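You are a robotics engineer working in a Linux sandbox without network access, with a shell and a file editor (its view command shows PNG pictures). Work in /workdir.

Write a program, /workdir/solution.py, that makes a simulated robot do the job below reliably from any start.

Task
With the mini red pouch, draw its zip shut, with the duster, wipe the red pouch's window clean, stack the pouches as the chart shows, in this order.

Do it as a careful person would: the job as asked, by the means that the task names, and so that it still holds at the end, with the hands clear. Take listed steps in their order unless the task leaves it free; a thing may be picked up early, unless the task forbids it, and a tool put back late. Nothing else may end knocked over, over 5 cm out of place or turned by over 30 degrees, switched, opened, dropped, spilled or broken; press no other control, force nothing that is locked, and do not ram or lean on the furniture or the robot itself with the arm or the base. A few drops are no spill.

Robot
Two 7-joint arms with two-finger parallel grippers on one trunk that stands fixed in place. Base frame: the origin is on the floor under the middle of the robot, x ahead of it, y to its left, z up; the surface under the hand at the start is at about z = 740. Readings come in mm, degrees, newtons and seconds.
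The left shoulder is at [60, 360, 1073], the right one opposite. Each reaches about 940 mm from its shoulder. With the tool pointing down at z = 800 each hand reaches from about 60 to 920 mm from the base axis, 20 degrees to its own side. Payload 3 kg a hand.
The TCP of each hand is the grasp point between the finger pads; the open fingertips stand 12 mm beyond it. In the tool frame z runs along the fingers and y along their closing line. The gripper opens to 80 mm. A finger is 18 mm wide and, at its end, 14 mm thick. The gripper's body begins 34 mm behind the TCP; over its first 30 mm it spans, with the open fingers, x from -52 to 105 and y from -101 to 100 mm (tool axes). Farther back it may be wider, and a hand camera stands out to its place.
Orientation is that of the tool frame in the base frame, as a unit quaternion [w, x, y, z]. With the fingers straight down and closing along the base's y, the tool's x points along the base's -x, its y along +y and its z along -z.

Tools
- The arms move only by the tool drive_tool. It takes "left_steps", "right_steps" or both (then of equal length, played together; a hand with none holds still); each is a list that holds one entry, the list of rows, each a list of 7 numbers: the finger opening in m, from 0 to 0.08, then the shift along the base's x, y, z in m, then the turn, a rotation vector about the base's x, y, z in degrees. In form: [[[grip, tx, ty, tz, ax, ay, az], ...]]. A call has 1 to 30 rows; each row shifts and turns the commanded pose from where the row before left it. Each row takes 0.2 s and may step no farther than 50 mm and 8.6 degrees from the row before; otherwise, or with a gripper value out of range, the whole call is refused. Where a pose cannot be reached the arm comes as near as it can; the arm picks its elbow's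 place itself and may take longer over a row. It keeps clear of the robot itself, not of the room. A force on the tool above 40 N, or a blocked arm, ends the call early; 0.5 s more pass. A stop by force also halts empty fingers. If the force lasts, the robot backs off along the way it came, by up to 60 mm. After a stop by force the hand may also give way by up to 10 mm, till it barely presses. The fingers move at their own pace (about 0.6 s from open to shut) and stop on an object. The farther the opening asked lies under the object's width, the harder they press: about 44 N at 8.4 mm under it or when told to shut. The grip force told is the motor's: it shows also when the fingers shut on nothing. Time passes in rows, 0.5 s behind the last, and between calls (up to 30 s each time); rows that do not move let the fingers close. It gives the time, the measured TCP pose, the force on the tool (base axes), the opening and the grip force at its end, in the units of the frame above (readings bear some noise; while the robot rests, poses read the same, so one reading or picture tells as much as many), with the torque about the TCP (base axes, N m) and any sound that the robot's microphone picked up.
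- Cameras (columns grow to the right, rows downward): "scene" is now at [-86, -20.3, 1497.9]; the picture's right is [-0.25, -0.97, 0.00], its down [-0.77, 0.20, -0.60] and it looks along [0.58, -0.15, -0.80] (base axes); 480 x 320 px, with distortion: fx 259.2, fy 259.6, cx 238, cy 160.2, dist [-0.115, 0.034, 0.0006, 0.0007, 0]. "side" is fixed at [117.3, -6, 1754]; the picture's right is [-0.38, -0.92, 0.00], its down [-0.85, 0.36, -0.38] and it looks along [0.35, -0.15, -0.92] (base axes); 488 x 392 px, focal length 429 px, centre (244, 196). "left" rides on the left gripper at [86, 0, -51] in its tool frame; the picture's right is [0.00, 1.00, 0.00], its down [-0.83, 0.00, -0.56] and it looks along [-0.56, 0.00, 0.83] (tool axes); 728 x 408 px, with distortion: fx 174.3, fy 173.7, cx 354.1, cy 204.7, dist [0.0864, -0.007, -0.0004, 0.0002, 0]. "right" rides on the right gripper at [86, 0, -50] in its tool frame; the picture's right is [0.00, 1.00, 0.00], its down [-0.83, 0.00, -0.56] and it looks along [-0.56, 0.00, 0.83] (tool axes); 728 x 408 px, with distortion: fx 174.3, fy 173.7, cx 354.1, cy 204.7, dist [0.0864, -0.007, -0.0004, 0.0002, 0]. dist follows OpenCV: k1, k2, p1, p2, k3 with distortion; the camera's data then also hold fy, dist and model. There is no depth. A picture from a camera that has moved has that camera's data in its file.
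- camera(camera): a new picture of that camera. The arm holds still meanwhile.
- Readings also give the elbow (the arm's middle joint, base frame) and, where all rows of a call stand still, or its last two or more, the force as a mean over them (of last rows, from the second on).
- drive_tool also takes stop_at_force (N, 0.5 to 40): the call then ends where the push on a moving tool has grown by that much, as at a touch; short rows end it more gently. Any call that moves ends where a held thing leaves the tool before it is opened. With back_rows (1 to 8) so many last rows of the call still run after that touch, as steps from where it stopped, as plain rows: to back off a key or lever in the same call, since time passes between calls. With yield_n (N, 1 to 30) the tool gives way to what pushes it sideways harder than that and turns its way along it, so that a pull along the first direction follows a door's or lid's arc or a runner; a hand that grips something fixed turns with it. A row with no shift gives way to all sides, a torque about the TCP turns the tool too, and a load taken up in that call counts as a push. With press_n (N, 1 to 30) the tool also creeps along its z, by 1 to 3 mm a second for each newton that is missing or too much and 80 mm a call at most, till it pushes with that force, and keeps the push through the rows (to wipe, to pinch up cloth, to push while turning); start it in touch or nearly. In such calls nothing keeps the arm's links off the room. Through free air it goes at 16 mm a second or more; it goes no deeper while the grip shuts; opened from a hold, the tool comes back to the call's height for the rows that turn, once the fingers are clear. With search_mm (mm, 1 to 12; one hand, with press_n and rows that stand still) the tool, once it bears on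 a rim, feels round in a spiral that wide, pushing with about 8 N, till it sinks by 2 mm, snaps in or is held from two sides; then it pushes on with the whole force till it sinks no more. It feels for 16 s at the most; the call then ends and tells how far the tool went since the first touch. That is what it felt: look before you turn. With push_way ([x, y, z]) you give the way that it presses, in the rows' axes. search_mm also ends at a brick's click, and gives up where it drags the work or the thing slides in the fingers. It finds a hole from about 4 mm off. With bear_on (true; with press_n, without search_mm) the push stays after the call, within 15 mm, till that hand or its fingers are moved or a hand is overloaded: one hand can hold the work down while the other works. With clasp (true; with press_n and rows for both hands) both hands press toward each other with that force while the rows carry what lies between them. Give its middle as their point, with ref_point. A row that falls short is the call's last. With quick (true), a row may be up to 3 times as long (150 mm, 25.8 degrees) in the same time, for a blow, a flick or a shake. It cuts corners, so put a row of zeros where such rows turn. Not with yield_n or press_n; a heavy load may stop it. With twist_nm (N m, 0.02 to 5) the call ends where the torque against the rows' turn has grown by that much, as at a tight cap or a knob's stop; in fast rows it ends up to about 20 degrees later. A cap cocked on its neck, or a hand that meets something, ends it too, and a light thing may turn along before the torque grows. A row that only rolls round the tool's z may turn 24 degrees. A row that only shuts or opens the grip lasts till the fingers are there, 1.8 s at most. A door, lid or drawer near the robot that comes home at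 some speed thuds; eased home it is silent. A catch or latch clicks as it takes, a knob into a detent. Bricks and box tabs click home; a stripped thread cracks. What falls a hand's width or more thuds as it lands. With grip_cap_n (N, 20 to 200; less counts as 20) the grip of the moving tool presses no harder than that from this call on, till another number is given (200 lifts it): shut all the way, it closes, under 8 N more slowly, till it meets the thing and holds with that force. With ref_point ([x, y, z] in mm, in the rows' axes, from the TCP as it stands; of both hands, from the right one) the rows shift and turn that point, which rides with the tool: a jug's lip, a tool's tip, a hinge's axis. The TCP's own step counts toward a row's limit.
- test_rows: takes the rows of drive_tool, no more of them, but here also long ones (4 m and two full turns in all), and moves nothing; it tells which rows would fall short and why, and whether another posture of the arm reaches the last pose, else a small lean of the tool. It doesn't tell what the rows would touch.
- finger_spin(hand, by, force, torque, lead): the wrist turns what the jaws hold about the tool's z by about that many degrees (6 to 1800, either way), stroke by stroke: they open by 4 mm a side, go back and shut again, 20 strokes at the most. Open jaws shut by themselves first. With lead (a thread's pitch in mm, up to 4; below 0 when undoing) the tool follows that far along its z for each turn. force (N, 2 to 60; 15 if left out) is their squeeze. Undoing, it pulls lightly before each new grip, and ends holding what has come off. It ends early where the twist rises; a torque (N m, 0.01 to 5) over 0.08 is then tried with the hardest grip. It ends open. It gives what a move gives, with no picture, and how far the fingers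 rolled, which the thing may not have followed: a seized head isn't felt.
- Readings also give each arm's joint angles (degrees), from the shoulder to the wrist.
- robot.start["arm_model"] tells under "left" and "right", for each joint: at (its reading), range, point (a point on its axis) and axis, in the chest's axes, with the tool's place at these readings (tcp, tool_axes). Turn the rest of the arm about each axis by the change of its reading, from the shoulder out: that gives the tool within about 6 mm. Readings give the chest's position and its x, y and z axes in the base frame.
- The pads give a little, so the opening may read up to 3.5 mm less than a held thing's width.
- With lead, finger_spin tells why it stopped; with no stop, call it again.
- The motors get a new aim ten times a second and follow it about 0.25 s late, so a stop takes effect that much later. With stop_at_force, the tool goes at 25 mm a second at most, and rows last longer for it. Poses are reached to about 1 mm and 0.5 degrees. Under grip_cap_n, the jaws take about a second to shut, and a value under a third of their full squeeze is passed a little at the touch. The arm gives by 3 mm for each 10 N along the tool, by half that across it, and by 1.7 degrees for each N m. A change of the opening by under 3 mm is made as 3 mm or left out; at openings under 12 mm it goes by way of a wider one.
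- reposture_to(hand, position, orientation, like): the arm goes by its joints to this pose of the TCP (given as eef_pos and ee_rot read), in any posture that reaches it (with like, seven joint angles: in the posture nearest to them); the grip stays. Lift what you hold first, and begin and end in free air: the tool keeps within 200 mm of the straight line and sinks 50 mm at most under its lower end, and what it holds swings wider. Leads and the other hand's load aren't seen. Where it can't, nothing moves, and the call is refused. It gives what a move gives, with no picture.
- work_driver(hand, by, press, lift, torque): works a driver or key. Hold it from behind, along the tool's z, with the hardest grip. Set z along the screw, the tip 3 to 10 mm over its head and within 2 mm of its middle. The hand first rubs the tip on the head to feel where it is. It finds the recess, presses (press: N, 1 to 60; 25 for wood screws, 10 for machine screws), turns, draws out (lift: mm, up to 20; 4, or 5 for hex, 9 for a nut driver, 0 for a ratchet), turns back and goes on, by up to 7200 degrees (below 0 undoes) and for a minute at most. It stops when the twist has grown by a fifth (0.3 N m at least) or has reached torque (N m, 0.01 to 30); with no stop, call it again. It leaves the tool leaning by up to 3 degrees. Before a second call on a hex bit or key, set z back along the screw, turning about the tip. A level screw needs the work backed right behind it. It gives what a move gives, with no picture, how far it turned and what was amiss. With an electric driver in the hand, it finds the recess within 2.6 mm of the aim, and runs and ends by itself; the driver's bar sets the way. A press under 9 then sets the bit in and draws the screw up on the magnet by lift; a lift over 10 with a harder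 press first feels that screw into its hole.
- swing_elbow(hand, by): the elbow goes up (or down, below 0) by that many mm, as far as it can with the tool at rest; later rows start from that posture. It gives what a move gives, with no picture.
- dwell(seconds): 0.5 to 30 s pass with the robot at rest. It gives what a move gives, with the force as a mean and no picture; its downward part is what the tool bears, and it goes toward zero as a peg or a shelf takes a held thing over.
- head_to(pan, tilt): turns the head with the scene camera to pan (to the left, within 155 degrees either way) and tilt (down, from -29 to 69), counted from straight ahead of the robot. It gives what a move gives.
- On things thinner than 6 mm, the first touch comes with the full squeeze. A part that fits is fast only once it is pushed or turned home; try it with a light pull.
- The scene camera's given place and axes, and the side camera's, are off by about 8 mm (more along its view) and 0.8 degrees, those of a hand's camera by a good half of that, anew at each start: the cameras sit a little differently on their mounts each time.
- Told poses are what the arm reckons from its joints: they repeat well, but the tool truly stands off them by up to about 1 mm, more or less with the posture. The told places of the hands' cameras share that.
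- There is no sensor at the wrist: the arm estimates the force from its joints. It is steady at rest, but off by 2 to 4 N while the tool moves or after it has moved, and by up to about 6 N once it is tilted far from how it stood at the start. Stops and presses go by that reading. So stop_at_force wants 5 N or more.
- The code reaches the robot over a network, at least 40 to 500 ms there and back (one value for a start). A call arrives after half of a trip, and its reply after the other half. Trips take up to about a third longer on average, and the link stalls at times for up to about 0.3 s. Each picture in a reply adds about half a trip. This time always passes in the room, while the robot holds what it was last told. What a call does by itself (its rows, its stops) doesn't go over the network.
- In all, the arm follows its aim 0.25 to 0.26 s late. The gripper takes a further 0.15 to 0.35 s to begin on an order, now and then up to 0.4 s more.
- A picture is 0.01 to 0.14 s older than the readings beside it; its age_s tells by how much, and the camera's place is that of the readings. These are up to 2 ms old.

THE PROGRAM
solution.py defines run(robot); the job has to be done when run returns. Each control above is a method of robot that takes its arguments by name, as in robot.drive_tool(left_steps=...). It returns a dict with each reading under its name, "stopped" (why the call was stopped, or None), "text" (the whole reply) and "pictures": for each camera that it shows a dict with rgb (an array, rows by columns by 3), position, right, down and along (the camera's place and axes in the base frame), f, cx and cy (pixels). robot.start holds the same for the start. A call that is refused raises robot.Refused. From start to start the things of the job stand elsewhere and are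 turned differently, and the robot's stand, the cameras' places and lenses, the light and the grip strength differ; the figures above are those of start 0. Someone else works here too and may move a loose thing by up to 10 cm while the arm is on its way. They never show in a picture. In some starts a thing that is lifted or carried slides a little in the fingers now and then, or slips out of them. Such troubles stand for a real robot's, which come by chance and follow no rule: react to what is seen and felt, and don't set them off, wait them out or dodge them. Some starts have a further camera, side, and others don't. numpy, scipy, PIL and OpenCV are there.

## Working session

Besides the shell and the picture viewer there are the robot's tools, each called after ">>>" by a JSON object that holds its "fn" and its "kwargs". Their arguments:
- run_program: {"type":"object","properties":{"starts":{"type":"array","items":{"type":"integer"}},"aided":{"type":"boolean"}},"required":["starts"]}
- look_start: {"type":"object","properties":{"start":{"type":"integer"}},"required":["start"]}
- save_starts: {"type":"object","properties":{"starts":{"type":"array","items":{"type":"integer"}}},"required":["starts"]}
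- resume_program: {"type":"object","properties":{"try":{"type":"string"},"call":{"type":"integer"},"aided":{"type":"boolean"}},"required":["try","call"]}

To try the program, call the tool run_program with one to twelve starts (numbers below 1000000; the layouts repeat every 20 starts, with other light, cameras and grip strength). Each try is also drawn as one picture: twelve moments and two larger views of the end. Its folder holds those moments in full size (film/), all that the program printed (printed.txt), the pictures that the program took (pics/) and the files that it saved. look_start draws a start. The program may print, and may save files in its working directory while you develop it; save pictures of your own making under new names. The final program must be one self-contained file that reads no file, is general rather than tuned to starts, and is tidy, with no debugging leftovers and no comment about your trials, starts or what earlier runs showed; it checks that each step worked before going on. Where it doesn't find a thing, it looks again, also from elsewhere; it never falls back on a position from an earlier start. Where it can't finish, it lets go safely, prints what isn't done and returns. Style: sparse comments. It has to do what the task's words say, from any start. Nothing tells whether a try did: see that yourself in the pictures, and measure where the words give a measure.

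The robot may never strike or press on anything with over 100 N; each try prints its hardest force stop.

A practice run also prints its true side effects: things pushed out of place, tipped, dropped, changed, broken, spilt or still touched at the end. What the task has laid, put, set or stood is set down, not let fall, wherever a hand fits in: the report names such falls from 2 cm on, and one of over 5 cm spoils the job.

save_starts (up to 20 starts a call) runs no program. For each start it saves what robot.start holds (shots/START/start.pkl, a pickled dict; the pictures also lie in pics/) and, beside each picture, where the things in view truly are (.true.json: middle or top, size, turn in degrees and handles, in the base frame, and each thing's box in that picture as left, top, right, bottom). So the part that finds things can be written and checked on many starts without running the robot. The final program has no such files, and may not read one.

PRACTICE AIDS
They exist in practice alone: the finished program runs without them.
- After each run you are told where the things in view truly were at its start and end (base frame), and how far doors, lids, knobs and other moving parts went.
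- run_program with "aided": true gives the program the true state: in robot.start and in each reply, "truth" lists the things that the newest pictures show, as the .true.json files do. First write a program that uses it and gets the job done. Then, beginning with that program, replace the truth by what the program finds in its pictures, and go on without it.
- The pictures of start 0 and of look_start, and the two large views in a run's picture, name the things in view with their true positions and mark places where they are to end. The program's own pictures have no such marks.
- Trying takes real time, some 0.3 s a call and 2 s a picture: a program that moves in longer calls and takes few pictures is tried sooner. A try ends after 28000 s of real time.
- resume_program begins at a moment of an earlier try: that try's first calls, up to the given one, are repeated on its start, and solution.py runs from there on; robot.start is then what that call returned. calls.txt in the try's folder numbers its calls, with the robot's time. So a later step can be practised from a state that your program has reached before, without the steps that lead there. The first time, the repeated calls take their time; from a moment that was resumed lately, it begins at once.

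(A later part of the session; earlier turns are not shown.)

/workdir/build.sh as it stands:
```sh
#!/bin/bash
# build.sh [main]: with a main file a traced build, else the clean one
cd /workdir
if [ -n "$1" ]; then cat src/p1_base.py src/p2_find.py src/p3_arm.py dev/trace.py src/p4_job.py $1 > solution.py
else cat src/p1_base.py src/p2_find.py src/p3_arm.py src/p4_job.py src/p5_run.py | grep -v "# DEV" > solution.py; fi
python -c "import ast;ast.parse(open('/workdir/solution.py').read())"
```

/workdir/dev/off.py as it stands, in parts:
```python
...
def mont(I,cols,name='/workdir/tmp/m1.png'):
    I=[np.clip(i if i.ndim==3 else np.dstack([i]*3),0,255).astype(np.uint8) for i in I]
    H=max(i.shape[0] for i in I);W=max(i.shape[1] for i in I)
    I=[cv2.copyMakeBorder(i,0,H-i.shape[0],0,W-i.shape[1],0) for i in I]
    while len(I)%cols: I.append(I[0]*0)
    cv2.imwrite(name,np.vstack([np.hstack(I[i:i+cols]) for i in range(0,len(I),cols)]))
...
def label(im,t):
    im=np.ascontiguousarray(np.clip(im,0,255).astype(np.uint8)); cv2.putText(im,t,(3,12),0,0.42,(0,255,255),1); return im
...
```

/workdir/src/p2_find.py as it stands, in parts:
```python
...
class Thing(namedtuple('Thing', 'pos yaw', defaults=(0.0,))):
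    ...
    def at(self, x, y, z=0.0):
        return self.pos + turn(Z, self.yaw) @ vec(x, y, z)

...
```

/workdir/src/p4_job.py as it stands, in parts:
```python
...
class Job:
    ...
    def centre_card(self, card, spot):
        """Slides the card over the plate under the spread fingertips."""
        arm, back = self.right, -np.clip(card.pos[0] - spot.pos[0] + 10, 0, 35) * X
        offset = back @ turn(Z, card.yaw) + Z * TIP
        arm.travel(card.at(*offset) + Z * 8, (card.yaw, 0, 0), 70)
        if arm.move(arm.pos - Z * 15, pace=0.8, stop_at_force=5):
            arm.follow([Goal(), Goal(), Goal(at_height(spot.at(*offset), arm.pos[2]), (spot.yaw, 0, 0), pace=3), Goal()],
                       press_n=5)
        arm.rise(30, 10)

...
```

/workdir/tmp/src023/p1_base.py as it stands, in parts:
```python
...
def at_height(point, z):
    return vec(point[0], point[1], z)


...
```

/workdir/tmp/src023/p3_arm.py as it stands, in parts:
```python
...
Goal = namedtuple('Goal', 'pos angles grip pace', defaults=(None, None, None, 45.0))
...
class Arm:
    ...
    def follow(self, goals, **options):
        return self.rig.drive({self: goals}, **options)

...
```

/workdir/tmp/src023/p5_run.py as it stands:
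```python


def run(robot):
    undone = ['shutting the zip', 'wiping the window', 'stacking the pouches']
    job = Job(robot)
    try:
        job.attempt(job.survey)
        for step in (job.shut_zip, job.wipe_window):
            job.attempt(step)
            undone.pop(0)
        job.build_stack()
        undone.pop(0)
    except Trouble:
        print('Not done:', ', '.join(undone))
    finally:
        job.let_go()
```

```bash
cd /workdir && python - <<'E'
p='src/p4_job.py'; s=open(p).read()
old='''            arm.follow([Goal(), Goal(), Goal(at_height(spot.at(*offset), arm.pos[2]), (spot.yaw, 0, 0), pace=3), Goal()],
                       press_n=5)
'''
new='''            end = Goal(at_height(spot.at(*offset), arm.pos[2]), (spot.yaw, 0, 0), pace=3)
            arm.follow([Goal(), Goal(), end, Goal()], press_n=5)
'''
assert old in s
open(p,'w').write(s.replace(old,new))
E
cat dev/mock.py | head -80; cat dev/trace.py; cat dev/mk.py; cat dev/m3.py | head -50
```

```text
# kinematic stand-in: catches Python errors and reports hand-hand and hand-wall clearance
import sys, os, pickle, numpy as np
sys.path.insert(0,'/workdir/dev'); import kin
from scipy.spatial.transform import Rotation as Rot
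S=int(sys.argv[1]) if len(sys.argv)>1 else 5
os.makedirs('/tmp/mock',exist_ok=True); os.chdir('/tmp/mock')
G={}; exec(compile(open('/workdir/solution.py').read(),'solution.py','exec'),G)
st=pickle.load(open(f'/workdir/shots/{S}/start.pkl','rb'))
import json,glob
T=[t for f in glob.glob(f'/workdir/shots/{S}/pics/*.true.json') for t in json.load(open(f))['things']]
B=np.array([t for t in T if 'board' in t['name']][0]['centre'])
class R:
    class Refused(Exception): pass
    def __init__(s):
        s.start=st; s.p={h:np.array(st[h+'_eef_pos']) for h in ('left','right')}; s.R={h:Rot.from_quat(np.roll(st[h+'_ee_rot'],-1)) for h in s.p}; s.o={h:80. for h in s.p}; s.t=0; s.n=0
    def rep(s,stop=None):
        d={'stopped':stop,'t':round(s.t,1),'text':''}
        for h in s.p: d.update({h+'_eef_pos':s.p[h].tolist(),h+'_ee_rot':np.roll(s.R[h].as_quat(),1).tolist(),h+'_opening':s.o[h] or 1.5})
        return d
    def check(s):
        H={h:kin.hand(s.p[h],s.R[h].as_matrix(),s.o[h]) for h in s.p}; w=[]
        if np.linalg.norm(s.p['left']-s.p['right'])<330:
            d=kin.dist(H['left'],H['right'])
            if d<14: w.append(f'hands {d:.0f}')
        for h in H:
            d=B[0]+242-H[h][:,0].max()
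            if d<14: w.append(f'{h} wall {d:.0f}')
            z=H[h][:len(kin.HAND),2].min()
            if z<768: w.append(f'{h} body z {z:.0f}')
        if w: print('   !!',w,s.p['left'].round(),s.p['right'].round())
    def drive_tool(s,**a):
        n=max(len(a[k][0]) for k in a if k.endswith('_steps')); assert 1<=n<=30; json.dumps(a)
        for i in range(n):
            for h in s.p:
                if h+'_steps' in a:
                    r=np.array(a[h+'_steps'][0][i]); assert np.linalg.norm(r[1:4])<=.05 and np.linalg.norm(r[4:])<=8.6 and 0<=r[0]<=.08
                    s.p[h]=s.p[h]+r[1:4]*1000; s.R[h]=Rot.from_rotvec(r[4:],degrees=True)*s.R[h]; s.o[h]=r[0]*1000
                    if 'stop_at_force' in a and s.p[h][2]<761.3: s.p[h][2]=761.3; return s.rep('force')
                    if a.get('stop_at_force')==6 and 840<s.p[h][2]<844: return s.rep('force')
            s.t+=.2; s.check()
        s.t+=.7; return s.rep()
    def reposture_to(s,**a):
        json.dumps(a); h=a['hand']; s.p[h]=np.array(a['position']); s.R[h]=Rot.from_quat(np.roll(a['orientation'],-1)); s.t+=2.2; s.check(); return s.rep()
    def head_to(s,**a): return s.rep()
    def dwell(s,**a): return s.rep()
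    def camera(s,camera): s.n+=1; s.t+=.5; return {**s.rep(),'pictures':{camera:st['pictures'][camera]}}
Thing=G['Thing']; n=[0]
def pull(*a): n[0]+=1; return (-38.,np.array([-64.3,-68,-16.7]),.6) if n[0]==1 else (64.,np.zeros(3),.6)
G.update(find=lambda v,k,g,*a:(Thing(g.pos+(1,1,0),0. if k in('rack','duster') else g.yaw),.9),find_pull=pull,find_bare_spot=lambda v,p:p+(0,130,0),find_chart_bar=lambda v,x:v.eye+(np.array([B[0]+242,B[1]+235,1027])-v.eye)*(x-v.eye[0])/(B[0]+242-v.eye[0]),read_chart=lambda *a:['card','blue']*3+['card','red'])
r=R(); G['run'](r); print('mock time',r.t,'pictures',r.n)


# ---- development tracing
import pickle as _pk, time as _tm, sys as _sys
np.set_printoptions(suppress=True, precision=1, linewidth=220)
_call = Rig.call
_print = print; _LOG = open('trace.txt', 'w')
def print(*a):
    _print(*a, file=_LOG, flush=True)
    if not str(a[0]).startswith(('[', ' ', 'SURVEY', 'LAYER')): _print(f'@{_N[0]}', *[str(x)[:110] for x in a])
_N = [0]; _T0 = _tm.time(); _SEEN = {}
def _traced(self, name, **a):
    o = _call(self, name, **a); _N[0] += 1
    f = _sys._getframe(1); names = []
    while f and f.f_code.co_name != 'run':
        if f.f_code.co_name not in ('drive', 'follow', 'move', 'picture', 'look', 'shoot', 'travel', 'aim', 'hover', 'attempt', '<lambda>', '<listcomp>', '<genexpr>'): names.append(f.f_code.co_name)
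        f = f.f_back
    tag = '.'.join(names[::-1][-3:])
    if name == 'camera':
        c = a['camera']; arm = getattr(self, c, None); tag = getattr(self, 'tag', None) or tag; self.tag = None
        _pk.dump({**o['pictures'][c], 'cam': c, 'mount': arm and arm.mount, 'tilt': arm and arm.tilt, 'truth': o.get('truth'), 'read': {k: v for k, v in self.state.items() if k not in ('pictures', 'arm_model')}}, open(f'{_N[0]:03d}_{tag}.pkl', 'wb'))
        print(f'[{_N[0]}] pic {c} {tag}')
    else:
        for arm in (self.left, self.right):
            if arm.side + '_steps' in a or a.get('hand') == arm.side:
                print(f"[{_N[0]}] t={o.get('t')} r={_tm.time()-_T0:.0f} {tag} {arm.side[0]} {arm.reading('eef_pos')} a={np.round(arm.angles).astype(int)} e={arm.error():.1f} F={arm.reading('contact_force')} o={arm.opening} g={arm.reading('gripper_force')} q={np.round(arm.reading('joint angles')).astype(int)}" + (f" STOP {o['stopped']}" if o.get('stopped') else '') + (f" SND {o['sound']}" if o.get('sound') else ''))
    for t in o.get('truth') or []:
        if not any(w in t['name'] for w in ('pouch', 'card', 'duster', 'plate')): continue
        key = (t['name'], *t['centre'], t.get('yaw'), t.get('tilt'))
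        if not any(k[0] == key[0] and max(abs(np.array(k[1:4]) - key[1:4])) < 2 and k[4:] == key[4:] for k in _SEEN):
            _SEEN[key] = 1
            print('        T', t['name'], [int(v) for v in t['centre']], t.get('yaw', ''), t.get('tilt', ''), t.get('top_z', ''), [[int(v) for v in c[:2]] for c in t.get('corners', [])] or '')
    return o
Rig.call = _traced
def truth(rig, name): return [t for t in rig.state.get('truth') or [] if name in t['name']]
def _logged(f):
    def g(*a):
        o = f(*a); print('    >>', f.__name__, *[x for x in a if isinstance(x, str)], str(o).replace('np.float64', '').replace('array', '')[:700]); return o
    return g
_find = find
def find(view, kind, guess):
    t, q = _find(view, kind, guess); print(f'    >> find {kind} {t.pos} yaw {t.yaw:.1f} q={q:.2f} (guess {guess.pos} {guess.yaw:.0f})'); return t, q
find_pull, read_chart, crossing = map(_logged, (find_pull, read_chart, crossing))
# mk.py "zw:0,3" "s ROLL=22:20,21" -> dev/m3.py, which picks the steps and constants by start
import sys,pickle
M={}
for a in sys.argv[1:]:
    m,l=a.split(':')
    for i in l.split(','): M[pickle.load(open(f'/workdir/shots/{i}/start.pkl','rb'))['left_eef_pos'][0]]=m
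open('/workdir/dev/m3.py','w').write(f'''
def run(robot):
    mode, *sets = {M}.get(robot.start['left_eef_pos'][0], 'zws').split()
    for s in sets: exec(s, globals())
    job = Job(robot)
    try:
        job.attempt(job.survey)
        print('SURVEY', job.floor, job.rig.wall, np.degrees(job.right.tilt).round(2).tolist(), job.chart, {{k: [t.pos for t in v] for k, v in job.things.items()}})
        for k, step in (('z', job.shut_zip), ('w', job.wipe_window)):
            try:
                if k in mode: job.attempt(step)
            except Trouble: print('FAILED', k)
        if 's' in mode: job.build_stack(); job.let_go()
    except Trouble as e: print('END', e)
''')

def run(robot):
    mode, *sets = {}.get(robot.start['left_eef_pos'][0], 'zws').split()
    for s in sets: exec(s, globals())
    job = Job(robot)
    try:
        job.attempt(job.survey)
        print('SURVEY', job.floor, job.rig.wall, np.degrees(job.right.tilt).round(2).tolist(), job.chart, {k: [t.pos for t in v] for k, v in job.things.items()})
        for k, step in (('z', job.shut_zip), ('w', job.wipe_window)):
            try:
                if k in mode: job.attempt(step)
            except Trouble: print('FAILED', k)
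        if 's' in mode: job.build_stack(); job.let_go()
    except Trouble as e: print('END', e)
```

```bash
cd /workdir && grep -n "end = Goal" src/p4_job.py && python dev/mk.py && ./build.sh dev/m3.py && for s in 0 5 9; do python dev/mock.py $s | grep -E 'mock time|Error|line |END|FAILED'; done; ./build.sh; awk 'length>120' solution.py | wc -l; grep -c DEV solution.py
```

```text
461:            end = Goal(at_height(spot.at(*offset), arm.pos[2]), (spot.yaw, 0, 0), pace=3)
mock time 494.9999999999875 pictures 40
mock time 542.4999999999915 pictures 42
@84 END not all things of the job were found
mock time 109.00000000000023 pictures 30
0
0
```

View /workdir/shots/9/pics/000_scene.png

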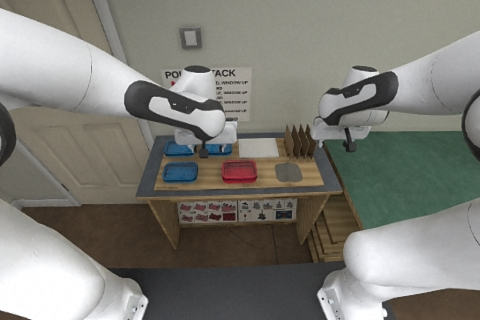

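```bash
cd /workdir && ./build.sh && wc -l solution.py && grep -c -E "DEV|trace" solution.py; cp solution.py tmp/solution_024.py
```

```text
1104 solution.py
0
```

>>> {"fn": "run_program", "kwargs": {"starts": [42,43,44,46,47,48,49,51,53,60]}}

```text
start 42: the program ran to its end; ended at 614 s after 268 calls; force stops 0; side effects: none; picture: runs/024_start42/film.png
truly, at the start (base frame, mm): mini red pouch middle [517.0, -142.0, 768.0]; duster middle [520.0, -370.0, 751.0], its own corners [[569.0, -422.0, 750.0], [570.0, -317.0, 750.0], [471.0, -318.0, 750.0], [470.0, -422.0, 750.0]], 100% lying open; packing card middle [675.0, -393.0, 804.0], turned 0.0 degrees; packing card middle [675.0, -429.0, 804.0], turned 0.0 degrees; packing card middle [675.0, -465.0, 804.0], turned 0.0 degrees; packing card middle [675.0, -501.0, 804.0], turned 0.0 degrees; mini blue pouch middle [530.0, 128.0, 761.0]; mini blue pouch middle [695.0, 153.0, 761.0]; mini blue pouch middle [695.0, -34.0, 761.0]; white stacking plate middle [690.0, -245.0, 753.0], turned -90.0 degrees; pouch batch board middle [605.0, -140.0, 755.0], turned -90.0 degrees
truly, at the end (base frame, mm): mini red pouch middle [686.0, -243.0, 854.0]; duster middle [525.0, -347.0, 757.0], its own corners [[577.0, -357.0, 754.0], [566.0, -315.0, 750.0], [468.0, -320.0, 750.0], [520.0, -372.0, 758.0]], 55% lying open; packing card middle [689.0, -242.0, 833.0], turned 89.0 degrees; packing card middle [695.0, -241.0, 783.0], turned 94.0 degrees; packing card middle [690.0, -240.0, 808.0], turned 90.0 degrees; packing card middle [683.0, -243.0, 758.0], turned 90.0 degrees; mini blue pouch middle [689.0, -242.0, 821.0]; mini blue pouch middle [692.0, -249.0, 796.0]; mini blue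 pouch middle [703.0, -246.0, 772.0]; white stacking plate middle [691.0, -244.0, 753.0], turned -90.0 degrees
truly, parts that move: door lever turns from 0 (shut) to 40 (open) degrees: -0 at the start, -0 to -0 on the way, -0 at the end

start 43: the program ran to its end; ended at 509 s after 254 calls; force stops 0; side effects: none; picture: runs/024_start43/film.png
truly, at the start (base frame, mm): mini red pouch middle [417.0, -192.0, 768.0]; duster middle [420.0, -420.0, 751.0], its own corners [[469.0, -472.0, 750.0], [470.0, -367.0, 750.0], [371.0, -368.0, 750.0], [370.0, -472.0, 750.0]], 100% lying open; packing card middle [575.0, -444.0, 804.0], turned 0.0 degrees; packing card middle [575.0, -480.0, 804.0], turned 0.0 degrees; packing card middle [575.0, -516.0, 804.0], turned 0.0 degrees; packing card middle [575.0, -552.0, 804.0], turned 0.0 degrees; mini blue pouch middle [430.0, 78.0, 761.0]; mini blue pouch middle [595.0, 103.0, 761.0]; mini blue pouch middle [595.0, -84.0, 761.0]; white stacking plate middle [602.0, -316.0, 753.0], turned -164.0 degrees; pouch batch board middle [505.0, -190.0, 755.0], turned -90.0 degrees
truly, at the end (base frame, mm): mini red pouch middle [605.0, -308.0, 854.0]; duster middle [427.0, -426.0, 757.0], its own corners [[452.0, -477.0, 754.0], [481.0, -397.0, 750.0], [392.0, -380.0, 758.0], [387.0, -470.0, 750.0]], 71% lying open; packing card middle [609.0, -318.0, 833.0], turned 9.0 degrees; packing card middle [606.0, -315.0, 783.0], turned 16.0 degrees; packing card middle [604.0, -311.0, 758.0], turned 16.0 degrees; packing card middle [604.0, -312.0, 808.0], turned 17.0 degrees; mini blue pouch middle [611.0, -318.0, 821.0]; mini blue pouch middle [602.0, -312.0, 796.0]; mini blue pouch middle [602.0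, -317.0, 771.0]; white stacking plate middle [603.0, -316.0, 753.0], turned -164.0 degrees; door lever middle [772.0, 462.0, 1021.0], turned to -0.0 degrees (shut 0.0, open 40.0); door middle [772.0, 750.0, 999.0], turned to 0.0 degrees (shut 0.0, open 100.0)
truly, parts that move: door turns from 0 (shut) to 100 (open) degrees: 0 at the start, 0 to 0 on the way, 0 at the end; door lever turns from 0 (shut) to 40 (open) degrees: -0 at the start, -0 to -0 on the way, -0 at the end

start 44: the program ran to its end; ended at 580 s after 278 calls; force stops 0; side effects: none; picture: runs/024_start44/film.png
truly, at the start (base frame, mm): mini red pouch middle [567.0, -92.0, 768.0]; duster middle [570.0, -320.0, 751.0], its own corners [[619.0, -372.0, 750.0], [620.0, -267.0, 750.0], [521.0, -268.0, 750.0], [520.0, -372.0, 750.0]], 100% lying open; packing card middle [725.0, -343.0, 804.0], turned 0.0 degrees; packing card middle [725.0, -379.0, 804.0], turned 0.0 degrees; packing card middle [725.0, -415.0, 804.0], turned 0.0 degrees; packing card middle [725.0, -451.0, 804.0], turned 0.0 degrees; mini blue pouch middle [580.0, 178.0, 761.0]; mini blue pouch middle [745.0, 203.0, 761.0]; mini blue pouch middle [745.0, 16.0, 761.0]; white stacking plate middle [740.0, -195.0, 753.0], turned -90.0 degrees; pouch batch board middle [655.0, -90.0, 755.0], turned -90.0 degrees
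truly, at the end (base frame, mm): mini red pouch middle [737.0, -189.0, 853.0]; duster middle [575.0, -305.0, 758.0], its own corners [[617.0, -345.0, 750.0], [612.0, -288.0, 750.0], [587.0, -271.0, 770.0], [522.0, -333.0, 753.0]], 61% lying open; packing card middle [742.0, -190.0, 833.0], turned 89.0 degrees; packing card middle [742.0, -189.0, 782.0], turned 90.0 degrees; packing card middle [736.0, -192.0, 758.0], turned 90.0 degrees; packing card middle [740.0, -192.0, 808.0], turned 91.0 degrees; mini blue pouch middle [744.0, -196.0, 821.0]; mini blue pouch middle [740.0, -194.0, 796.0]; mini blue pouch middle [744.0, -199.0, 771.0]; white stacking plate middle [741.0, -194.0, 753.0], turned -90.0 degrees
truly, parts that move: door lever turns from 0 (shut) to 40 (open) degrees: -0 at the start, -0 to -0 on the way, -0 at the end
shut_zip: the slider is not at its end

start 46: the program ran to its end; ended at 580 s after 272 calls; force stops 0; side effects: none; picture: runs/024_start46/film.png
truly, at the start (base frame, mm): mini red pouch middle [467.0, -42.0, 768.0]; duster middle [470.0, -270.0, 751.0], its own corners [[519.0, -322.0, 750.0], [520.0, -217.0, 750.0], [421.0, -218.0, 750.0], [420.0, -322.0, 750.0]], 100% lying open; packing card middle [625.0, -293.0, 804.0], turned 0.0 degrees; packing card middle [625.0, -329.0, 804.0], turned 0.0 degrees; packing card middle [625.0, -365.0, 804.0], turned 0.0 degrees; packing card middle [625.0, -401.0, 804.0], turned 0.0 degrees; mini blue pouch middle [480.0, 228.0, 761.0]; mini blue pouch middle [645.0, 253.0, 761.0]; mini blue pouch middle [645.0, 66.0, 761.0]; white stacking plate middle [668.0, -141.0, 753.0], turned -102.0 degrees; pouch batch board middle [555.0, -40.0, 755.0],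 turned -90.0 degrees
truly, at the end (base frame, mm): mini red pouch middle [666.0, -139.0, 856.0]; duster middle [479.0, -259.0, 754.0], its own corners [[522.0, -305.0, 751.0], [513.0, -206.0, 756.0], [469.0, -220.0, 754.0], [424.0, -300.0, 750.0]], 75% lying open; packing card middle [679.0, -140.0, 837.0], turned 75.0 degrees; packing card middle [669.0, -139.0, 783.0], turned 78.0 degrees; packing card middle [670.0, -139.0, 758.0], turned 79.0 degrees; packing card middle [672.0, -142.0, 809.0], turned 78.0 degrees; mini blue pouch middle [681.0, -146.0, 824.0]; mini blue pouch middle [671.0, -142.0, 796.0]; mini blue pouch middle [671.0, -143.0, 771.0]; white stacking plate middle [669.0, -141.0, 753.0], turned -102.0 degrees; door lever middle [822.0, 612.0, 1021.0], turned to -0.0 degrees (shut 0.0, open 40.0)
truly, parts that move: door lever turns from 0 (shut) to 40 (open) degrees: -0 at the start, -0 to -0 on the way, -0 at the end

start 47: the program ran to its end; ended at 599 s after 257 calls; force stops 0; side effects: none; picture: runs/024_start47/film.png
truly, at the start (base frame, mm): mini red pouch middle [467.0, -142.0, 768.0]; duster middle [470.0, -370.0, 751.0], its own corners [[519.0, -422.0, 750.0], [520.0, -317.0, 750.0], [421.0, -318.0, 750.0], [420.0, -422.0, 750.0]], 100% lying open; packing card middle [625.0, -393.0, 804.0], turned 0.0 degrees; packing card middle [625.0, -429.0, 804.0], turned 0.0 degrees; packing card middle [625.0, -465.0, 804.0], turned 0.0 degrees; packing card middle [625.0, -501.0, 804.0], turned 0.0 degrees; mini blue pouch middle [480.0, 128.0, 761.0]; mini blue pouch middle [645.0, 153.0, 761.0]; mini blue pouch middle [645.0, -34.0, 761.0]; white stacking plate middle [628.0, -239.0, 753.0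], turned -80.0 degrees; pouch batch board middle [555.0, -140.0, 755.0], turned -90.0 degrees
truly, at the end (base frame, mm): mini red pouch middle [620.0, -235.0, 854.0]; duster middle [472.0, -375.0, 759.0], its own corners [[513.0, -410.0, 750.0], [511.0, -364.0, 752.0], [451.0, -389.0, 750.0], [431.0, -382.0, 750.0]], 46% lying open; packing card middle [624.0, -235.0, 833.0], turned 99.0 degrees; packing card middle [626.0, -235.0, 783.0], turned 100.0 degrees; packing card middle [625.0, -236.0, 758.0], turned 100.0 degrees; packing card middle [629.0, -234.0, 808.0], turned 99.0 degrees; mini blue pouch middle [624.0, -237.0, 821.0]; mini blue pouch middle [630.0, -238.0, 796.0]; mini blue pouch middle [630.0, -237.0, 771.0]; white stacking plate middle [628.0, -239.0, 753.0], turned -80.0 degrees; door lever middle [822.0, 512.0, 1021.0], turned to -0.0 degrees (shut 0.0, open 40.0)
truly, parts that move: door lever turns from 0 (shut) to 40 (open) degrees: -0 at the start, -0 to -0 on the way, -0 at the end

start 48: the program ran to its end; ended at 609 s after 243 calls; force stops 0; side effects: none; picture: runs/024_start48/film.png
truly, at the start (base frame, mm): mini red pouch middle [367.0, -92.0, 768.0]; duster middle [370.0, -320.0, 751.0], its own corners [[419.0, -372.0, 750.0], [420.0, -268.0, 750.0], [321.0, -268.0, 750.0], [320.0, -372.0, 750.0]], 100% lying open; packing card middle [525.0, -344.0, 804.0], turned 0.0 degrees; packing card middle [525.0, -380.0, 804.0], turned 0.0 degrees; packing card middle [525.0, -416.0, 804.0], turned 0.0 degrees; packing card middle [525.0, -452.0, 804.0], turned 0.0 degrees; mini blue pouch middle [380.0, 178.0, 761.0]; mini blue pouch middle [545.0, 203.0, 761.0]; mini blue pouch middle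 [545.0, 16.0, 761.0]; white stacking plate middle [556.0, -199.0, 753.0], turned 45.0 degrees; pouch batch board middle [455.0, -90.0, 755.0], turned -90.0 degrees
truly, at the end (base frame, mm): mini red pouch middle [556.0, -192.0, 854.0]; duster middle [381.0, -314.0, 757.0], its own corners [[433.0, -336.0, 750.0], [403.0, -316.0, 750.0], [331.0, -270.0, 750.0], [368.0, -332.0, 751.0]], 53% lying open; packing card middle [559.0, -196.0, 834.0], turned 44.0 degrees; packing card middle [559.0, -195.0, 808.0], turned 46.0 degrees; packing card middle [553.0, -196.0, 758.0], turned 45.0 degrees; packing card middle [557.0, -197.0, 783.0], turned 45.0 degrees; mini blue pouch middle [557.0, -200.0, 821.0]; mini blue pouch middle [555.0, -204.0, 796.0]; mini blue pouch middle [556.0, -201.0, 771.0]; white stacking plate middle [556.0, -199.0, 753.0], turned 45.0 degrees; door lever middle [722.0, 561.0, 1021.0], turned to -0.0 degrees (shut 0.0, open 40.0); door middle [722.0, 850.0, 999.0], turned to 0.0 degrees (shut 0.0, open 100.0)
truly, parts that move: door lever turns from 0 (shut) to 40 (open) degrees: -0 at the start, -0 to -0 on the way, -0 at the end; door turns from 0 (shut) to 100 (open) degrees: 0 at the start, 0 to 0 on the way, 0 at the end

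start 49: the program ran to its end; ended at 636 s after 265 calls; force stops 0; side effects: none; picture: runs/024_start49/film.png
truly, at the start (base frame, mm): mini red pouch middle [567.0, -42.0, 768.0]; duster middle [570.0, -270.0, 751.0], its own corners [[619.0, -322.0, 750.0], [620.0, -218.0, 750.0], [521.0, -218.0, 750.0], [520.0, -322.0, 750.0]], 100% lying open; packing card middle [725.0, -294.0, 804.0], turned 0.0 degrees; packing card middle [725.0, -330.0, 804.0], turned 0.0 degrees; packing card middle [725.0, -366.0, 804.0], turned 0.0 degrees; packing card middle [725.0, -402.0, 804.0], turned 0.0 degrees; mini blue pouch middle [580.0, 228.0, 761.0]; mini blue pouch middle [745.0, 253.0, 761.0]; mini blue pouch middle [745.0, 66.0, 761.0]; white stacking plate middle [740.0, -145.0, 753.0], turned -90.0 degrees; pouch batch board middle [655.0, -40.0, 755.0], turned -90.0 degrees
truly, at the end (base frame, mm): mini red pouch middle [736.0, -140.0, 854.0]; duster middle [573.0, -275.0, 757.0], its own corners [[608.0, -315.0, 750.0], [627.0, -249.0, 750.0], [538.0, -241.0, 751.0], [531.0, -304.0, 754.0]], 67% lying open; packing card middle [739.0, -138.0, 834.0], turned 89.0 degrees; packing card middle [746.0, -140.0, 783.0], turned 89.0 degrees; packing card middle [742.0, -142.0, 758.0], turned 89.0 degrees; packing card middle [741.0, -138.0, 808.0], turned 90.0 degrees; mini blue pouch middle [739.0, -141.0, 821.0]; mini blue pouch middle [741.0, -143.0, 796.0]; mini blue pouch middle [746.0, -144.0, 771.0]; white stacking plate middle [742.0, -145.0, 753.0], turned -90.0 degrees
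truly, parts that move: door lever turns from 0 (shut) to 40 (open) degrees: -0 at the start, -0 to -0 on the way, -0 at the end

start 51: the program ran to its end; ended at 633 s after 257 calls; force stops 0; side effects: none; picture: runs/024_start51/film.png
truly, at the start (base frame, mm): mini red pouch middle [517.0, -192.0, 768.0]; duster middle [520.0, -420.0, 751.0], its own corners [[569.0, -472.0, 750.0], [570.0, -367.0, 750.0], [471.0, -368.0, 750.0], [470.0, -472.0, 750.0]], 100% lying open; packing card middle [675.0, -443.0, 804.0], turned 0.0 degrees; packing card middle [675.0, -479.0, 804.0], turned 0.0 degrees; packing card middle [675.0, -515.0, 804.0], turned 0.0 degrees; packing card middle [675.0, -551.0, 804.0], turned 0.0 degrees; mini blue pouch middle [530.0, 78.0, 761.0]; mini blue pouch middle [695.0, 103.0, 761.0]; mini blue pouch middle [695.0, -84.0, 761.0]; white stacking plate middle [690.0, -295.0, 753.0], turned -90.0 degrees; pouch batch board middle [605.0, -190.0, 755.0], turned -90.0 degrees
truly, at the end (base frame, mm): mini red pouch middle [686.0, -290.0, 854.0]; duster middle [521.0, -424.0, 758.0], its own corners [[553.0, -461.0, 754.0], [566.0, -392.0, 751.0], [485.0, -418.0, 751.0], [489.0, -467.0, 752.0]], 54% lying open; packing card middle [691.0, -287.0, 834.0], turned 87.0 degrees; packing card middle [700.0, -285.0, 784.0], turned 90.0 degrees; packing card middle [689.0, -293.0, 758.0], turned 90.0 degrees; packing card middle [692.0, -286.0, 809.0], turned 89.0 degrees; mini blue pouch middle [691.0, -290.0, 822.0]; mini blue pouch middle [694.0, -290.0, 797.0]; mini blue pouch middle [700.0, -300.0, 772.0]; white stacking plate middle [690.0, -295.0, 753.0], turned -90.0 degrees
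truly, parts that move: door lever turns from 0 (shut) to 40 (open) degrees: -0 at the start, -0 to -0 on the way, -0 at the end

start 53: the program ran to its end; ended at 541 s after 265 calls; force stops 0; side effects: none; picture: runs/024_start53/film.png
truly, at the start (base frame, mm): mini red pouch middle [467.0, -142.0, 768.0]; duster middle [470.0, -370.0, 751.0], its own corners [[519.0, -422.0, 750.0], [520.0, -317.0, 750.0], [421.0, -318.0, 750.0], [420.0, -422.0, 750.0]], 100% lying open; packing card middle [625.0, -393.0, 804.0], turned 0.0 degrees; packing card middle [625.0, -429.0, 804.0], turned 0.0 degrees; packing card middle [625.0, -465.0, 804.0], turned 0.0 degrees; packing card middle [625.0, -501.0, 804.0], turned 0.0 degrees; mini blue pouch middle [480.0, 128.0, 761.0]; mini blue pouch middle [645.0, 153.0, 761.0]; mini blue pouch middle [645.0, -34.0, 761.0]; white stacking plate middle [640.0, -245.0, 753.0], turned -90.0 degrees; pouch batch board middle [555.0, -140.0, 755.0], turned -90.0 degrees
truly, at the end (base frame, mm): mini red pouch middle [636.0, -242.0, 854.0]; duster middle [475.0, -380.0, 756.0], its own corners [[524.0, -406.0, 750.0], [519.0, -371.0, 750.0], [435.0, -363.0, 750.0], [454.0, -411.0, 751.0]], 51% lying open; packing card middle [647.0, -236.0, 834.0], turned 83.0 degrees; packing card middle [643.0, -240.0, 808.0], turned 89.0 degrees; packing card middle [646.0, -239.0, 783.0], turned 89.0 degrees; packing card middle [643.0, -242.0, 758.0], turned 90.0 degrees; mini blue pouch middle [647.0, -239.0, 821.0]; mini blue pouch middle [643.0, -245.0, 796.0]; mini blue pouch middle [649.0, -249.0, 772.0]; white stacking plate middle [642.0, -245.0, 753.0], turned -90.0 degrees; door lever middle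 [822.0, 512.0, 1021.0], turned to -0.0 degrees (shut 0.0, open 40.0)
truly, parts that move: door lever turns from 0 (shut) to 40 (open) degrees: -0 at the start, -0 to -0 on the way, -0 at the end
shut_zip: the slider is not at its end

start 60: the program ran to its end; ended at 523 s after 258 calls; force stops 0; side effects: none; picture: runs/024_start60/film.png
truly, at the start (base frame, mm): mini red pouch middle [367.0, -142.0, 768.0]; duster middle [370.0, -370.0, 751.0], its own corners [[419.0, -422.0, 750.0], [420.0, -317.0, 750.0], [321.0, -318.0, 750.0], [320.0, -422.0, 750.0]], 100% lying open; packing card middle [525.0, -394.0, 804.0], turned 0.0 degrees; packing card middle [525.0, -430.0, 804.0], turned 0.0 degrees; packing card middle [525.0, -466.0, 804.0], turned 0.0 degrees; packing card middle [525.0, -502.0, 804.0], turned 0.0 degrees; mini blue pouch middle [380.0, 128.0, 761.0]; mini blue pouch middle [545.0, 153.0, 761.0]; mini blue pouch middle [545.0, -34.0, 761.0]; white stacking plate middle [540.0, -245.0, 753.0], turned -90.0 degrees; pouch batch board middle [455.0, -140.0, 755.0], turned -90.0 degrees
truly, at the end (base frame, mm): mini red pouch middle [537.0, -241.0, 854.0]; duster middle [371.0, -361.0, 756.0], its own corners [[417.0, -405.0, 750.0], [408.0, -320.0, 750.0], [362.0, -326.0, 775.0], [324.0, -404.0, 752.0]], 69% lying open; packing card middle [541.0, -242.0, 833.0], turned 89.0 degrees; packing card middle [542.0, -240.0, 808.0], turned 89.0 degrees; packing card middle [542.0, -240.0, 782.0], turned 90.0 degrees; packing card middle [538.0, -242.0, 758.0], turned 90.0 degrees; mini blue pouch middle [540.0, -244.0, 821.0]; mini blue pouch middle [539.0, -243.0, 796.0]; mini blue pouch middle [543.0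, -244.0, 771.0]; white stacking plate middle [542.0, -245.0, 753.0], turned -89.0 degrees; door lever middle [722.0, 512.0, 1021.0], turned to -0.0 degrees (shut 0.0, open 40.0); door middle [722.0, 800.0, 999.0], turned to 0.0 degrees (shut 0.0, open 100.0)
truly, parts that move: door lever turns from 0 (shut) to 40 (open) degrees: -0 at the start, -0 to -0 on the way, -0 at the end; door turns from 0 (shut) to 100 (open) degrees: 0 at the start, 0 to 0 on the way, 0 at the end
```

```bash
cd /workdir && ls runs/024_start44 runs/024_start44/pics | head -120; sed -n 1,75p runs/024_start44/calls.txt | cut -c1-170; cat dev/off.py
```

```text
runs/024_start44:
calls.txt
film
film.png
pics
printed.txt
solution.py

runs/024_start44/pics:
000_left.json
000_left.png
000_right.json
000_right.png
000_scene.json
000_scene.png
000_side.json
000_side.png
002_scene.json
002_scene.png
004_left.json
004_left.png
006_left.json
006_left.png
009_left.json
009_left.png
013_right.json
013_right.png
022_right.json
022_right.png
024_right.json
024_right.png
027_right.json
027_right.png
030_right.json
030_right.png
032_right.json
032_right.png
058_right.json
058_right.png
061_right.json
061_right.png
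064_right.json
064_right.png
070_right.json
070_right.png
073_right.json
073_right.png
076_right.json
076_right.png
079_right.json
079_right.png
084_right.json
084_right.png
093_left.json
093_left.png
111_left.json
111_left.png
120_left.json
120_left.png
137_left.json
137_left.png
149_right.json
149_right.png
152_right.json
152_right.png
154_right.json
154_right.png
161_right.json
161_right.png
173_right.json
173_right.png
183_right.json
183_right.png
185_right.json
185_right.png
196_right.json
196_right.png
198_right.json
198_right.png
205_right.json
205_right.png
212_right.json
212_right.png
219_right.json
219_right.png
221_right.json
221_right.png
225_left.json
225_left.png
237_right.json
237_right.png
248_right.json
248_right.png
250_right.json
250_right.png
257_right.json
257_right.png
263_right.json
263_right.png
271_right.json
271_right.png
273_right.json
273_right.png
283_right.json
283_right.png
285_right.json
285_right.png
287_right.json
287_right.png
293_right.json
293_right.png
300_right.json
300_right.png
307_right.json
307_right.png
309_right.json
309_right.png
319_right.json
319_right.png
1 4.2 s drive_tool
2 4.3 s camera
3 6.4 s reposture_to
4 6.5 s camera
5 8.3 s reposture_to
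6 8.4 s camera
7 10.9 s reposture_to
8 11.1 s camera
9 14.0 s reposture_to
10 16.1 s reposture_to
11 16.2 s camera
12 18.2 s reposture_to
13 20.0 s drive_tool
14 25.1 s drive_tool
15 26.6 s drive_tool
16 29.6 s reposture_to
17 31.3 s drive_tool
18 31.5 s camera
19 35.5 s reposture_to
20 35.6 s camera
21 37.9 s reposture_to
22 38.0 s camera
23 39.6 s reposture_to
24 40.6 s drive_tool
25 40.8 s camera
26 42.6 s drive_tool
27 42.7 s camera
28 47.0 s drive_tool
29 49.1 s drive_tool
30 51.7 s drive_tool
31 52.6 s drive_tool
32 54.5 s reposture_to
33 57.6 s drive_tool
34 59.0 s drive_tool
35 65.7 s drive_tool
36 68.3 s drive_tool
37 69.4 s drive_tool
38 71.1 s drive_tool
39 72.3 s drive_tool
40 74.0 s drive_tool
41 75.7 s drive_tool
42 77.4 s reposture_to
43 78.9 s drive_tool
44 81.7 s reposture_to
45 83.4 s drive_tool
46 83.5 s camera
47 86.6 s reposture_to
48 87.7 s drive_tool
49 87.8 s camera
50 89.0 s drive_tool
51 89.1 s camera
52 90.6 s drive_tool
53 91.9 s drive_tool
54 95.0 s reposture_to
55 98.0 s reposture_to
56 98.2 s camera
57 100.4 s reposture_to
58 100.6 s camera
59 103.0 s reposture_to
60 104.1 s drive_tool
61 104.2 s camera
62 105.8 s drive_tool
63 106.0 s camera
64 107.2 s drive_tool
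65 111.1 s reposture_to
66 112.0 s drive_tool
67 112.1 s camera
68 114.9 s drive_tool
69 117.6 s drive_tool
70 119.4 s drive_tool
71 122.8 s reposture_to
72 126.5 s reposture_to
73 128.7 s drive_tool
74 128.9 s camera
75 131.2 s reposture_to
exec(open('/workdir/src/p1_base.py').read())
import pickle,time,glob,json
np.set_printoptions(suppress=True,precision=2,linewidth=200)
def pose(s,h):
    w,x,y,z=s[h+'_ee_rot']; return np.array(s[h+'_eef_pos']),Rotation.from_quat([x,y,z,w]).as_matrix()
def toolview(p,s,h):
    t,R=pose(s,h)
    return View(p,R.T@(p['position']-t),np.array([p['right'],p['down'],p['along']])@R)
def start(i): return pickle.load(open(f'/workdir/shots/{i}/start.pkl','rb'))
def mount(s,h):
    v=toolview(s['pictures'][h],s,h); return v.eye+fit_mount(v,s[h+'_opening'])[0]
def baseview(p,s,h,m):
    t,R=pose(s,h); return View(p,t+R@m,np.array([p['right'],p['down'],p['along']]))
def raster(v,o,a,b,w,h,s,img=None):
    A,B=np.meshgrid(np.arange(w*s)/s-w/2,np.arange(h*s)/s-h/2)
    return v.sample(v.rgb[...,::-1].copy() if img is None else img,v.project(np.array(o,float)+A[...,None]*a+B[...,None]*b))
def mont(I,cols,name='/workdir/tmp/m1.png'):
    I=[np.clip(i if i.ndim==3 else np.dstack([i]*3),0,255).astype(np.uint8) for i in I]
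    H=max(i.shape[0] for i in I);W=max(i.shape[1] for i in I)
    I=[cv2.copyMakeBorder(i,0,H-i.shape[0],0,W-i.shape[1],0) for i in I]
    while len(I)%cols: I.append(I[0]*0)
    cv2.imwrite(name,np.vstack([np.hstack(I[i:i+cols]) for i in range(0,len(I),cols)]))
def things(i):
    T=[]
    for f in glob.glob(f'/workdir/shots/{i}/pics/*.true.json'):
        for t in json.load(open(f))['things']:
            if not any(t['centre']==u['centre'] for u in T): T.append(t)
    return T
exec(open('/workdir/src/p2_find.py').read()); exec(open('/workdir/src/p3_arm.py').read())
def load(f):
    p=pickle.load(open(f,'rb')); c=p['cam']
    if c=='scene': v=View(p,vec(*p['position']),picture_axes(p))
    else:
        a=Arm.__new__(Arm); a.mount=p['mount']; a.tilt=p.get('tilt',np.zeros(3)); v=a.view(p,*pose(p['read'],c),p['read'][c+'_opening'])
    v.truth=p['truth'] or []; v.name=f.split('runs/')[-1]; v.p=p
    return v
def tr(v,n): return [t for t in v.truth if n in t['name']]
def label(im,t):
    im=np.ascontiguousarray(np.clip(im,0,255).astype(np.uint8)); cv2.putText(im,t,(3,12),0,0.42,(0,255,255),1); return im
def planimg(pl): return pl.view.sample(pl.view.rgb[...,::-1].copy(),pl.view.project(pl.points))
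def draw(v,pts,im=None,col=(0,255,0),s=1):
    im=np.ascontiguousarray(v.rgb[...,::-1].astype(np.uint8)) if im is None else im
    for u in v.project(np.array(pts)): cv2.circle(im,tuple(np.round(u*s+(s-1)/2).astype(int).tolist()),0,col,-1)
    return im
def colourmap(v):
    im=np.zeros(v.free.shape+(3,),np.uint8)
    for k,c in (('pull',(255,0,255)),('wood',(90,160,200)),('rack',(20,60,100)),('plate',(255,255,255)),('duster',(0,200,0)),('red',(0,0,255)),('blue',(255,100,0))): im[(colour_mask(v,k)*v.free)>0]=c
    return im
```

View /workdir/runs/024_start44/film.png

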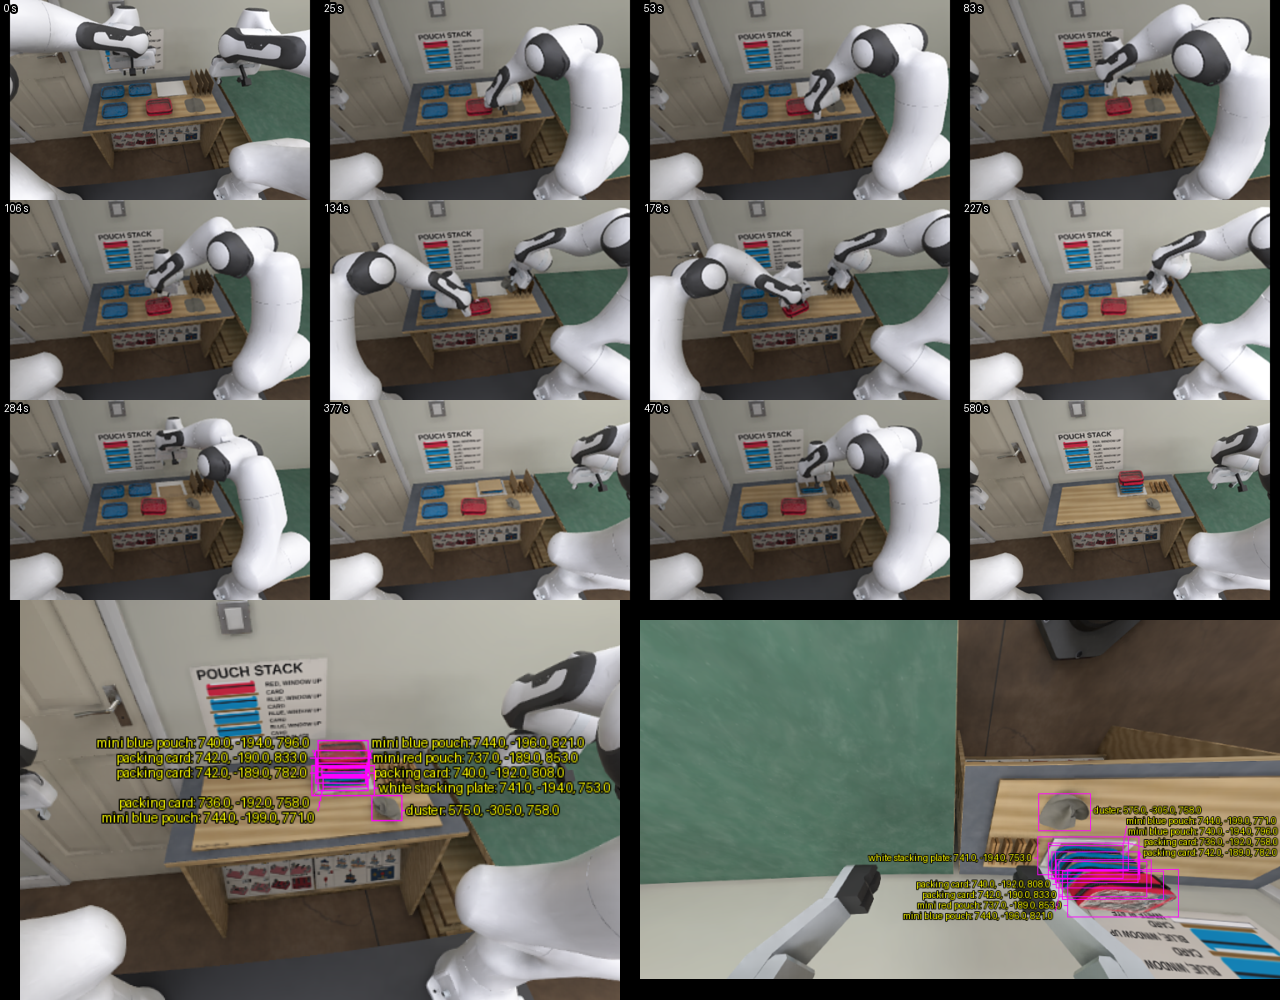

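```bash
cd /workdir && for s in 42 43 44 46 47 48 49 51 53 60; do echo $s $(ls runs/024_start$s/pics/*.png | xargs -n1 basename | sed 's/.png//;s/right/r/;s/left/l/' | tr '\n' ' ' | cut -c1-200); done; cat runs/024_start44/pics/061_right.json
```

```text
42 000_l 000_r 000_scene 000_side 002_scene 004_l 007_l 009_l 013_r 023_r 026_r 028_r 032_r 034_r 060_r 063_r 066_r 071_r 080_l 098_l 108_l 125_l 137_r 140_r 142_r 149_r 161_r 164_r 175_r 178_r 184_r 191
43 000_l 000_r 000_scene 000_side 002_scene 004_l 006_l 009_l 013_r 022_r 024_r 027_r 030_r 032_r 058_r 061_r 064_r 069_r 078_l 097_l 106_l 123_l 135_r 138_r 140_r 147_r 159_r 169_r 172_r 183_r 185_r 192
44 000_l 000_r 000_scene 000_side 002_scene 004_l 006_l 009_l 013_r 022_r 024_r 027_r 030_r 032_r 058_r 061_r 064_r 070_r 073_r 076_r 079_r 084_r 093_l 111_l 120_l 137_l 149_r 152_r 154_r 161_r 173_r 183
46 000_l 000_r 000_scene 000_side 002_scene 004_l 006_l 009_l 013_r 022_r 025_r 027_r 031_r 033_r 059_r 062_r 065_r 070_r 079_l 097_l 107_l 124_l 136_r 139_r 141_r 149_r 161_r 171_r 174_r 186_r 188_r 195
47 000_l 000_r 000_scene 000_side 002_scene 004_l 007_l 009_l 013_r 023_r 025_r 028_r 031_r 034_r 059_r 063_r 066_r 071_r 080_l 098_l 107_l 125_l 136_r 140_r 142_r 149_r 161_r 171_r 173_r 184_r 186_r 193
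48 000_l 000_r 000_scene 000_side 002_scene 004_l 007_l 009_l 014_r 024_r 027_r 029_r 033_r 035_r 061_r 065_r 067_r 072_r 081_l 099_l 108_l 125_l 137_r 140_r 142_r 149_r 161_r 164_r 175_r 177_r 184_r 191
49 000_l 000_r 000_scene 000_side 002_scene 004_l 007_l 009_l 013_r 023_r 025_r 028_r 031_r 034_r 059_r 063_r 065_r 070_r 080_l 098_l 107_l 124_l 136_r 139_r 141_r 148_r 160_r 170_r 172_r 183_r 185_r 192
51 000_l 000_r 000_scene 000_side 002_scene 004_l 007_l 009_l 013_r 023_r 026_r 028_r 032_r 034_r 060_r 064_r 066_r 071_r 081_l 099_l 108_l 125_l 137_r 140_r 142_r 149_r 161_r 170_r 173_r 184_r 186_r 193
53 000_l 000_r 000_scene 000_side 002_scene 004_l 007_l 009_l 013_r 023_r 025_r 028_r 031_r 034_r 060_r 063_r 066_r 072_r 074_r 078_r 080_r 085_r 094_l 112_l 121_l 138_l 150_r 153_r 155_r 162_r 174_r 183
60 000_l 000_r 000_scene 000_side 002_scene 004_l 006_l 009_l 013_r 022_r 024_r 027_r 030_r 032_r 058_r 062_r 064_r 069_r 078_l 096_l 105_l 122_l 134_r 137_r 139_r 146_r 158_r 168_r 171_r 183_r 185_r 191
{"position": [677.7, -195.5, 885.1], "right": [-0.5154, -0.8569, -0.0017], "down": [-0.7097, 0.4258, 0.5612], "along": [-0.4803, 0.2905, -0.8277], "f": 174.3, "cx": 354.1, "cy": 204.7, "fy": 173.7, "dist": [0.0864, -0.007, -0.0004, 0.0002, 0], "model": "radial", "age_s": 0.106}
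```

```bash
cd /workdir && cat > dev/zipm.py <<'E'
import sys,glob,cv2,numpy as np
exec(open('/workdir/dev/off.py').read())
run=sys.argv[1]; I=[]
for s in sys.argv[3:]:
    F=sorted(glob.glob(f'runs/{run}_start{s}/pics/*.png')); F=[f for f in F if int(f.split('/')[-1][:3])>10]
    k=next(i for i,f in enumerate(F) if 'left' in f)
    R=F[:k]
    for f in (R[4],R[-4],R[-3],R[-2]):
        im=cv2.imread(f)[10:230,210:510]
        I.append(label(cv2.resize(im,None,fx=1.3,fy=1.3,interpolation=cv2.INTER_CUBIC),f'{s} {f.split("/")[-1]}'))
mont(I,4,sys.argv[2])
E
python dev/zipm.py 024 tmp/z1.png 42 43 44 46 47; python dev/zipm.py 024 tmp/z2.png 48 49 51 53 60
```

```text
(no output)
```

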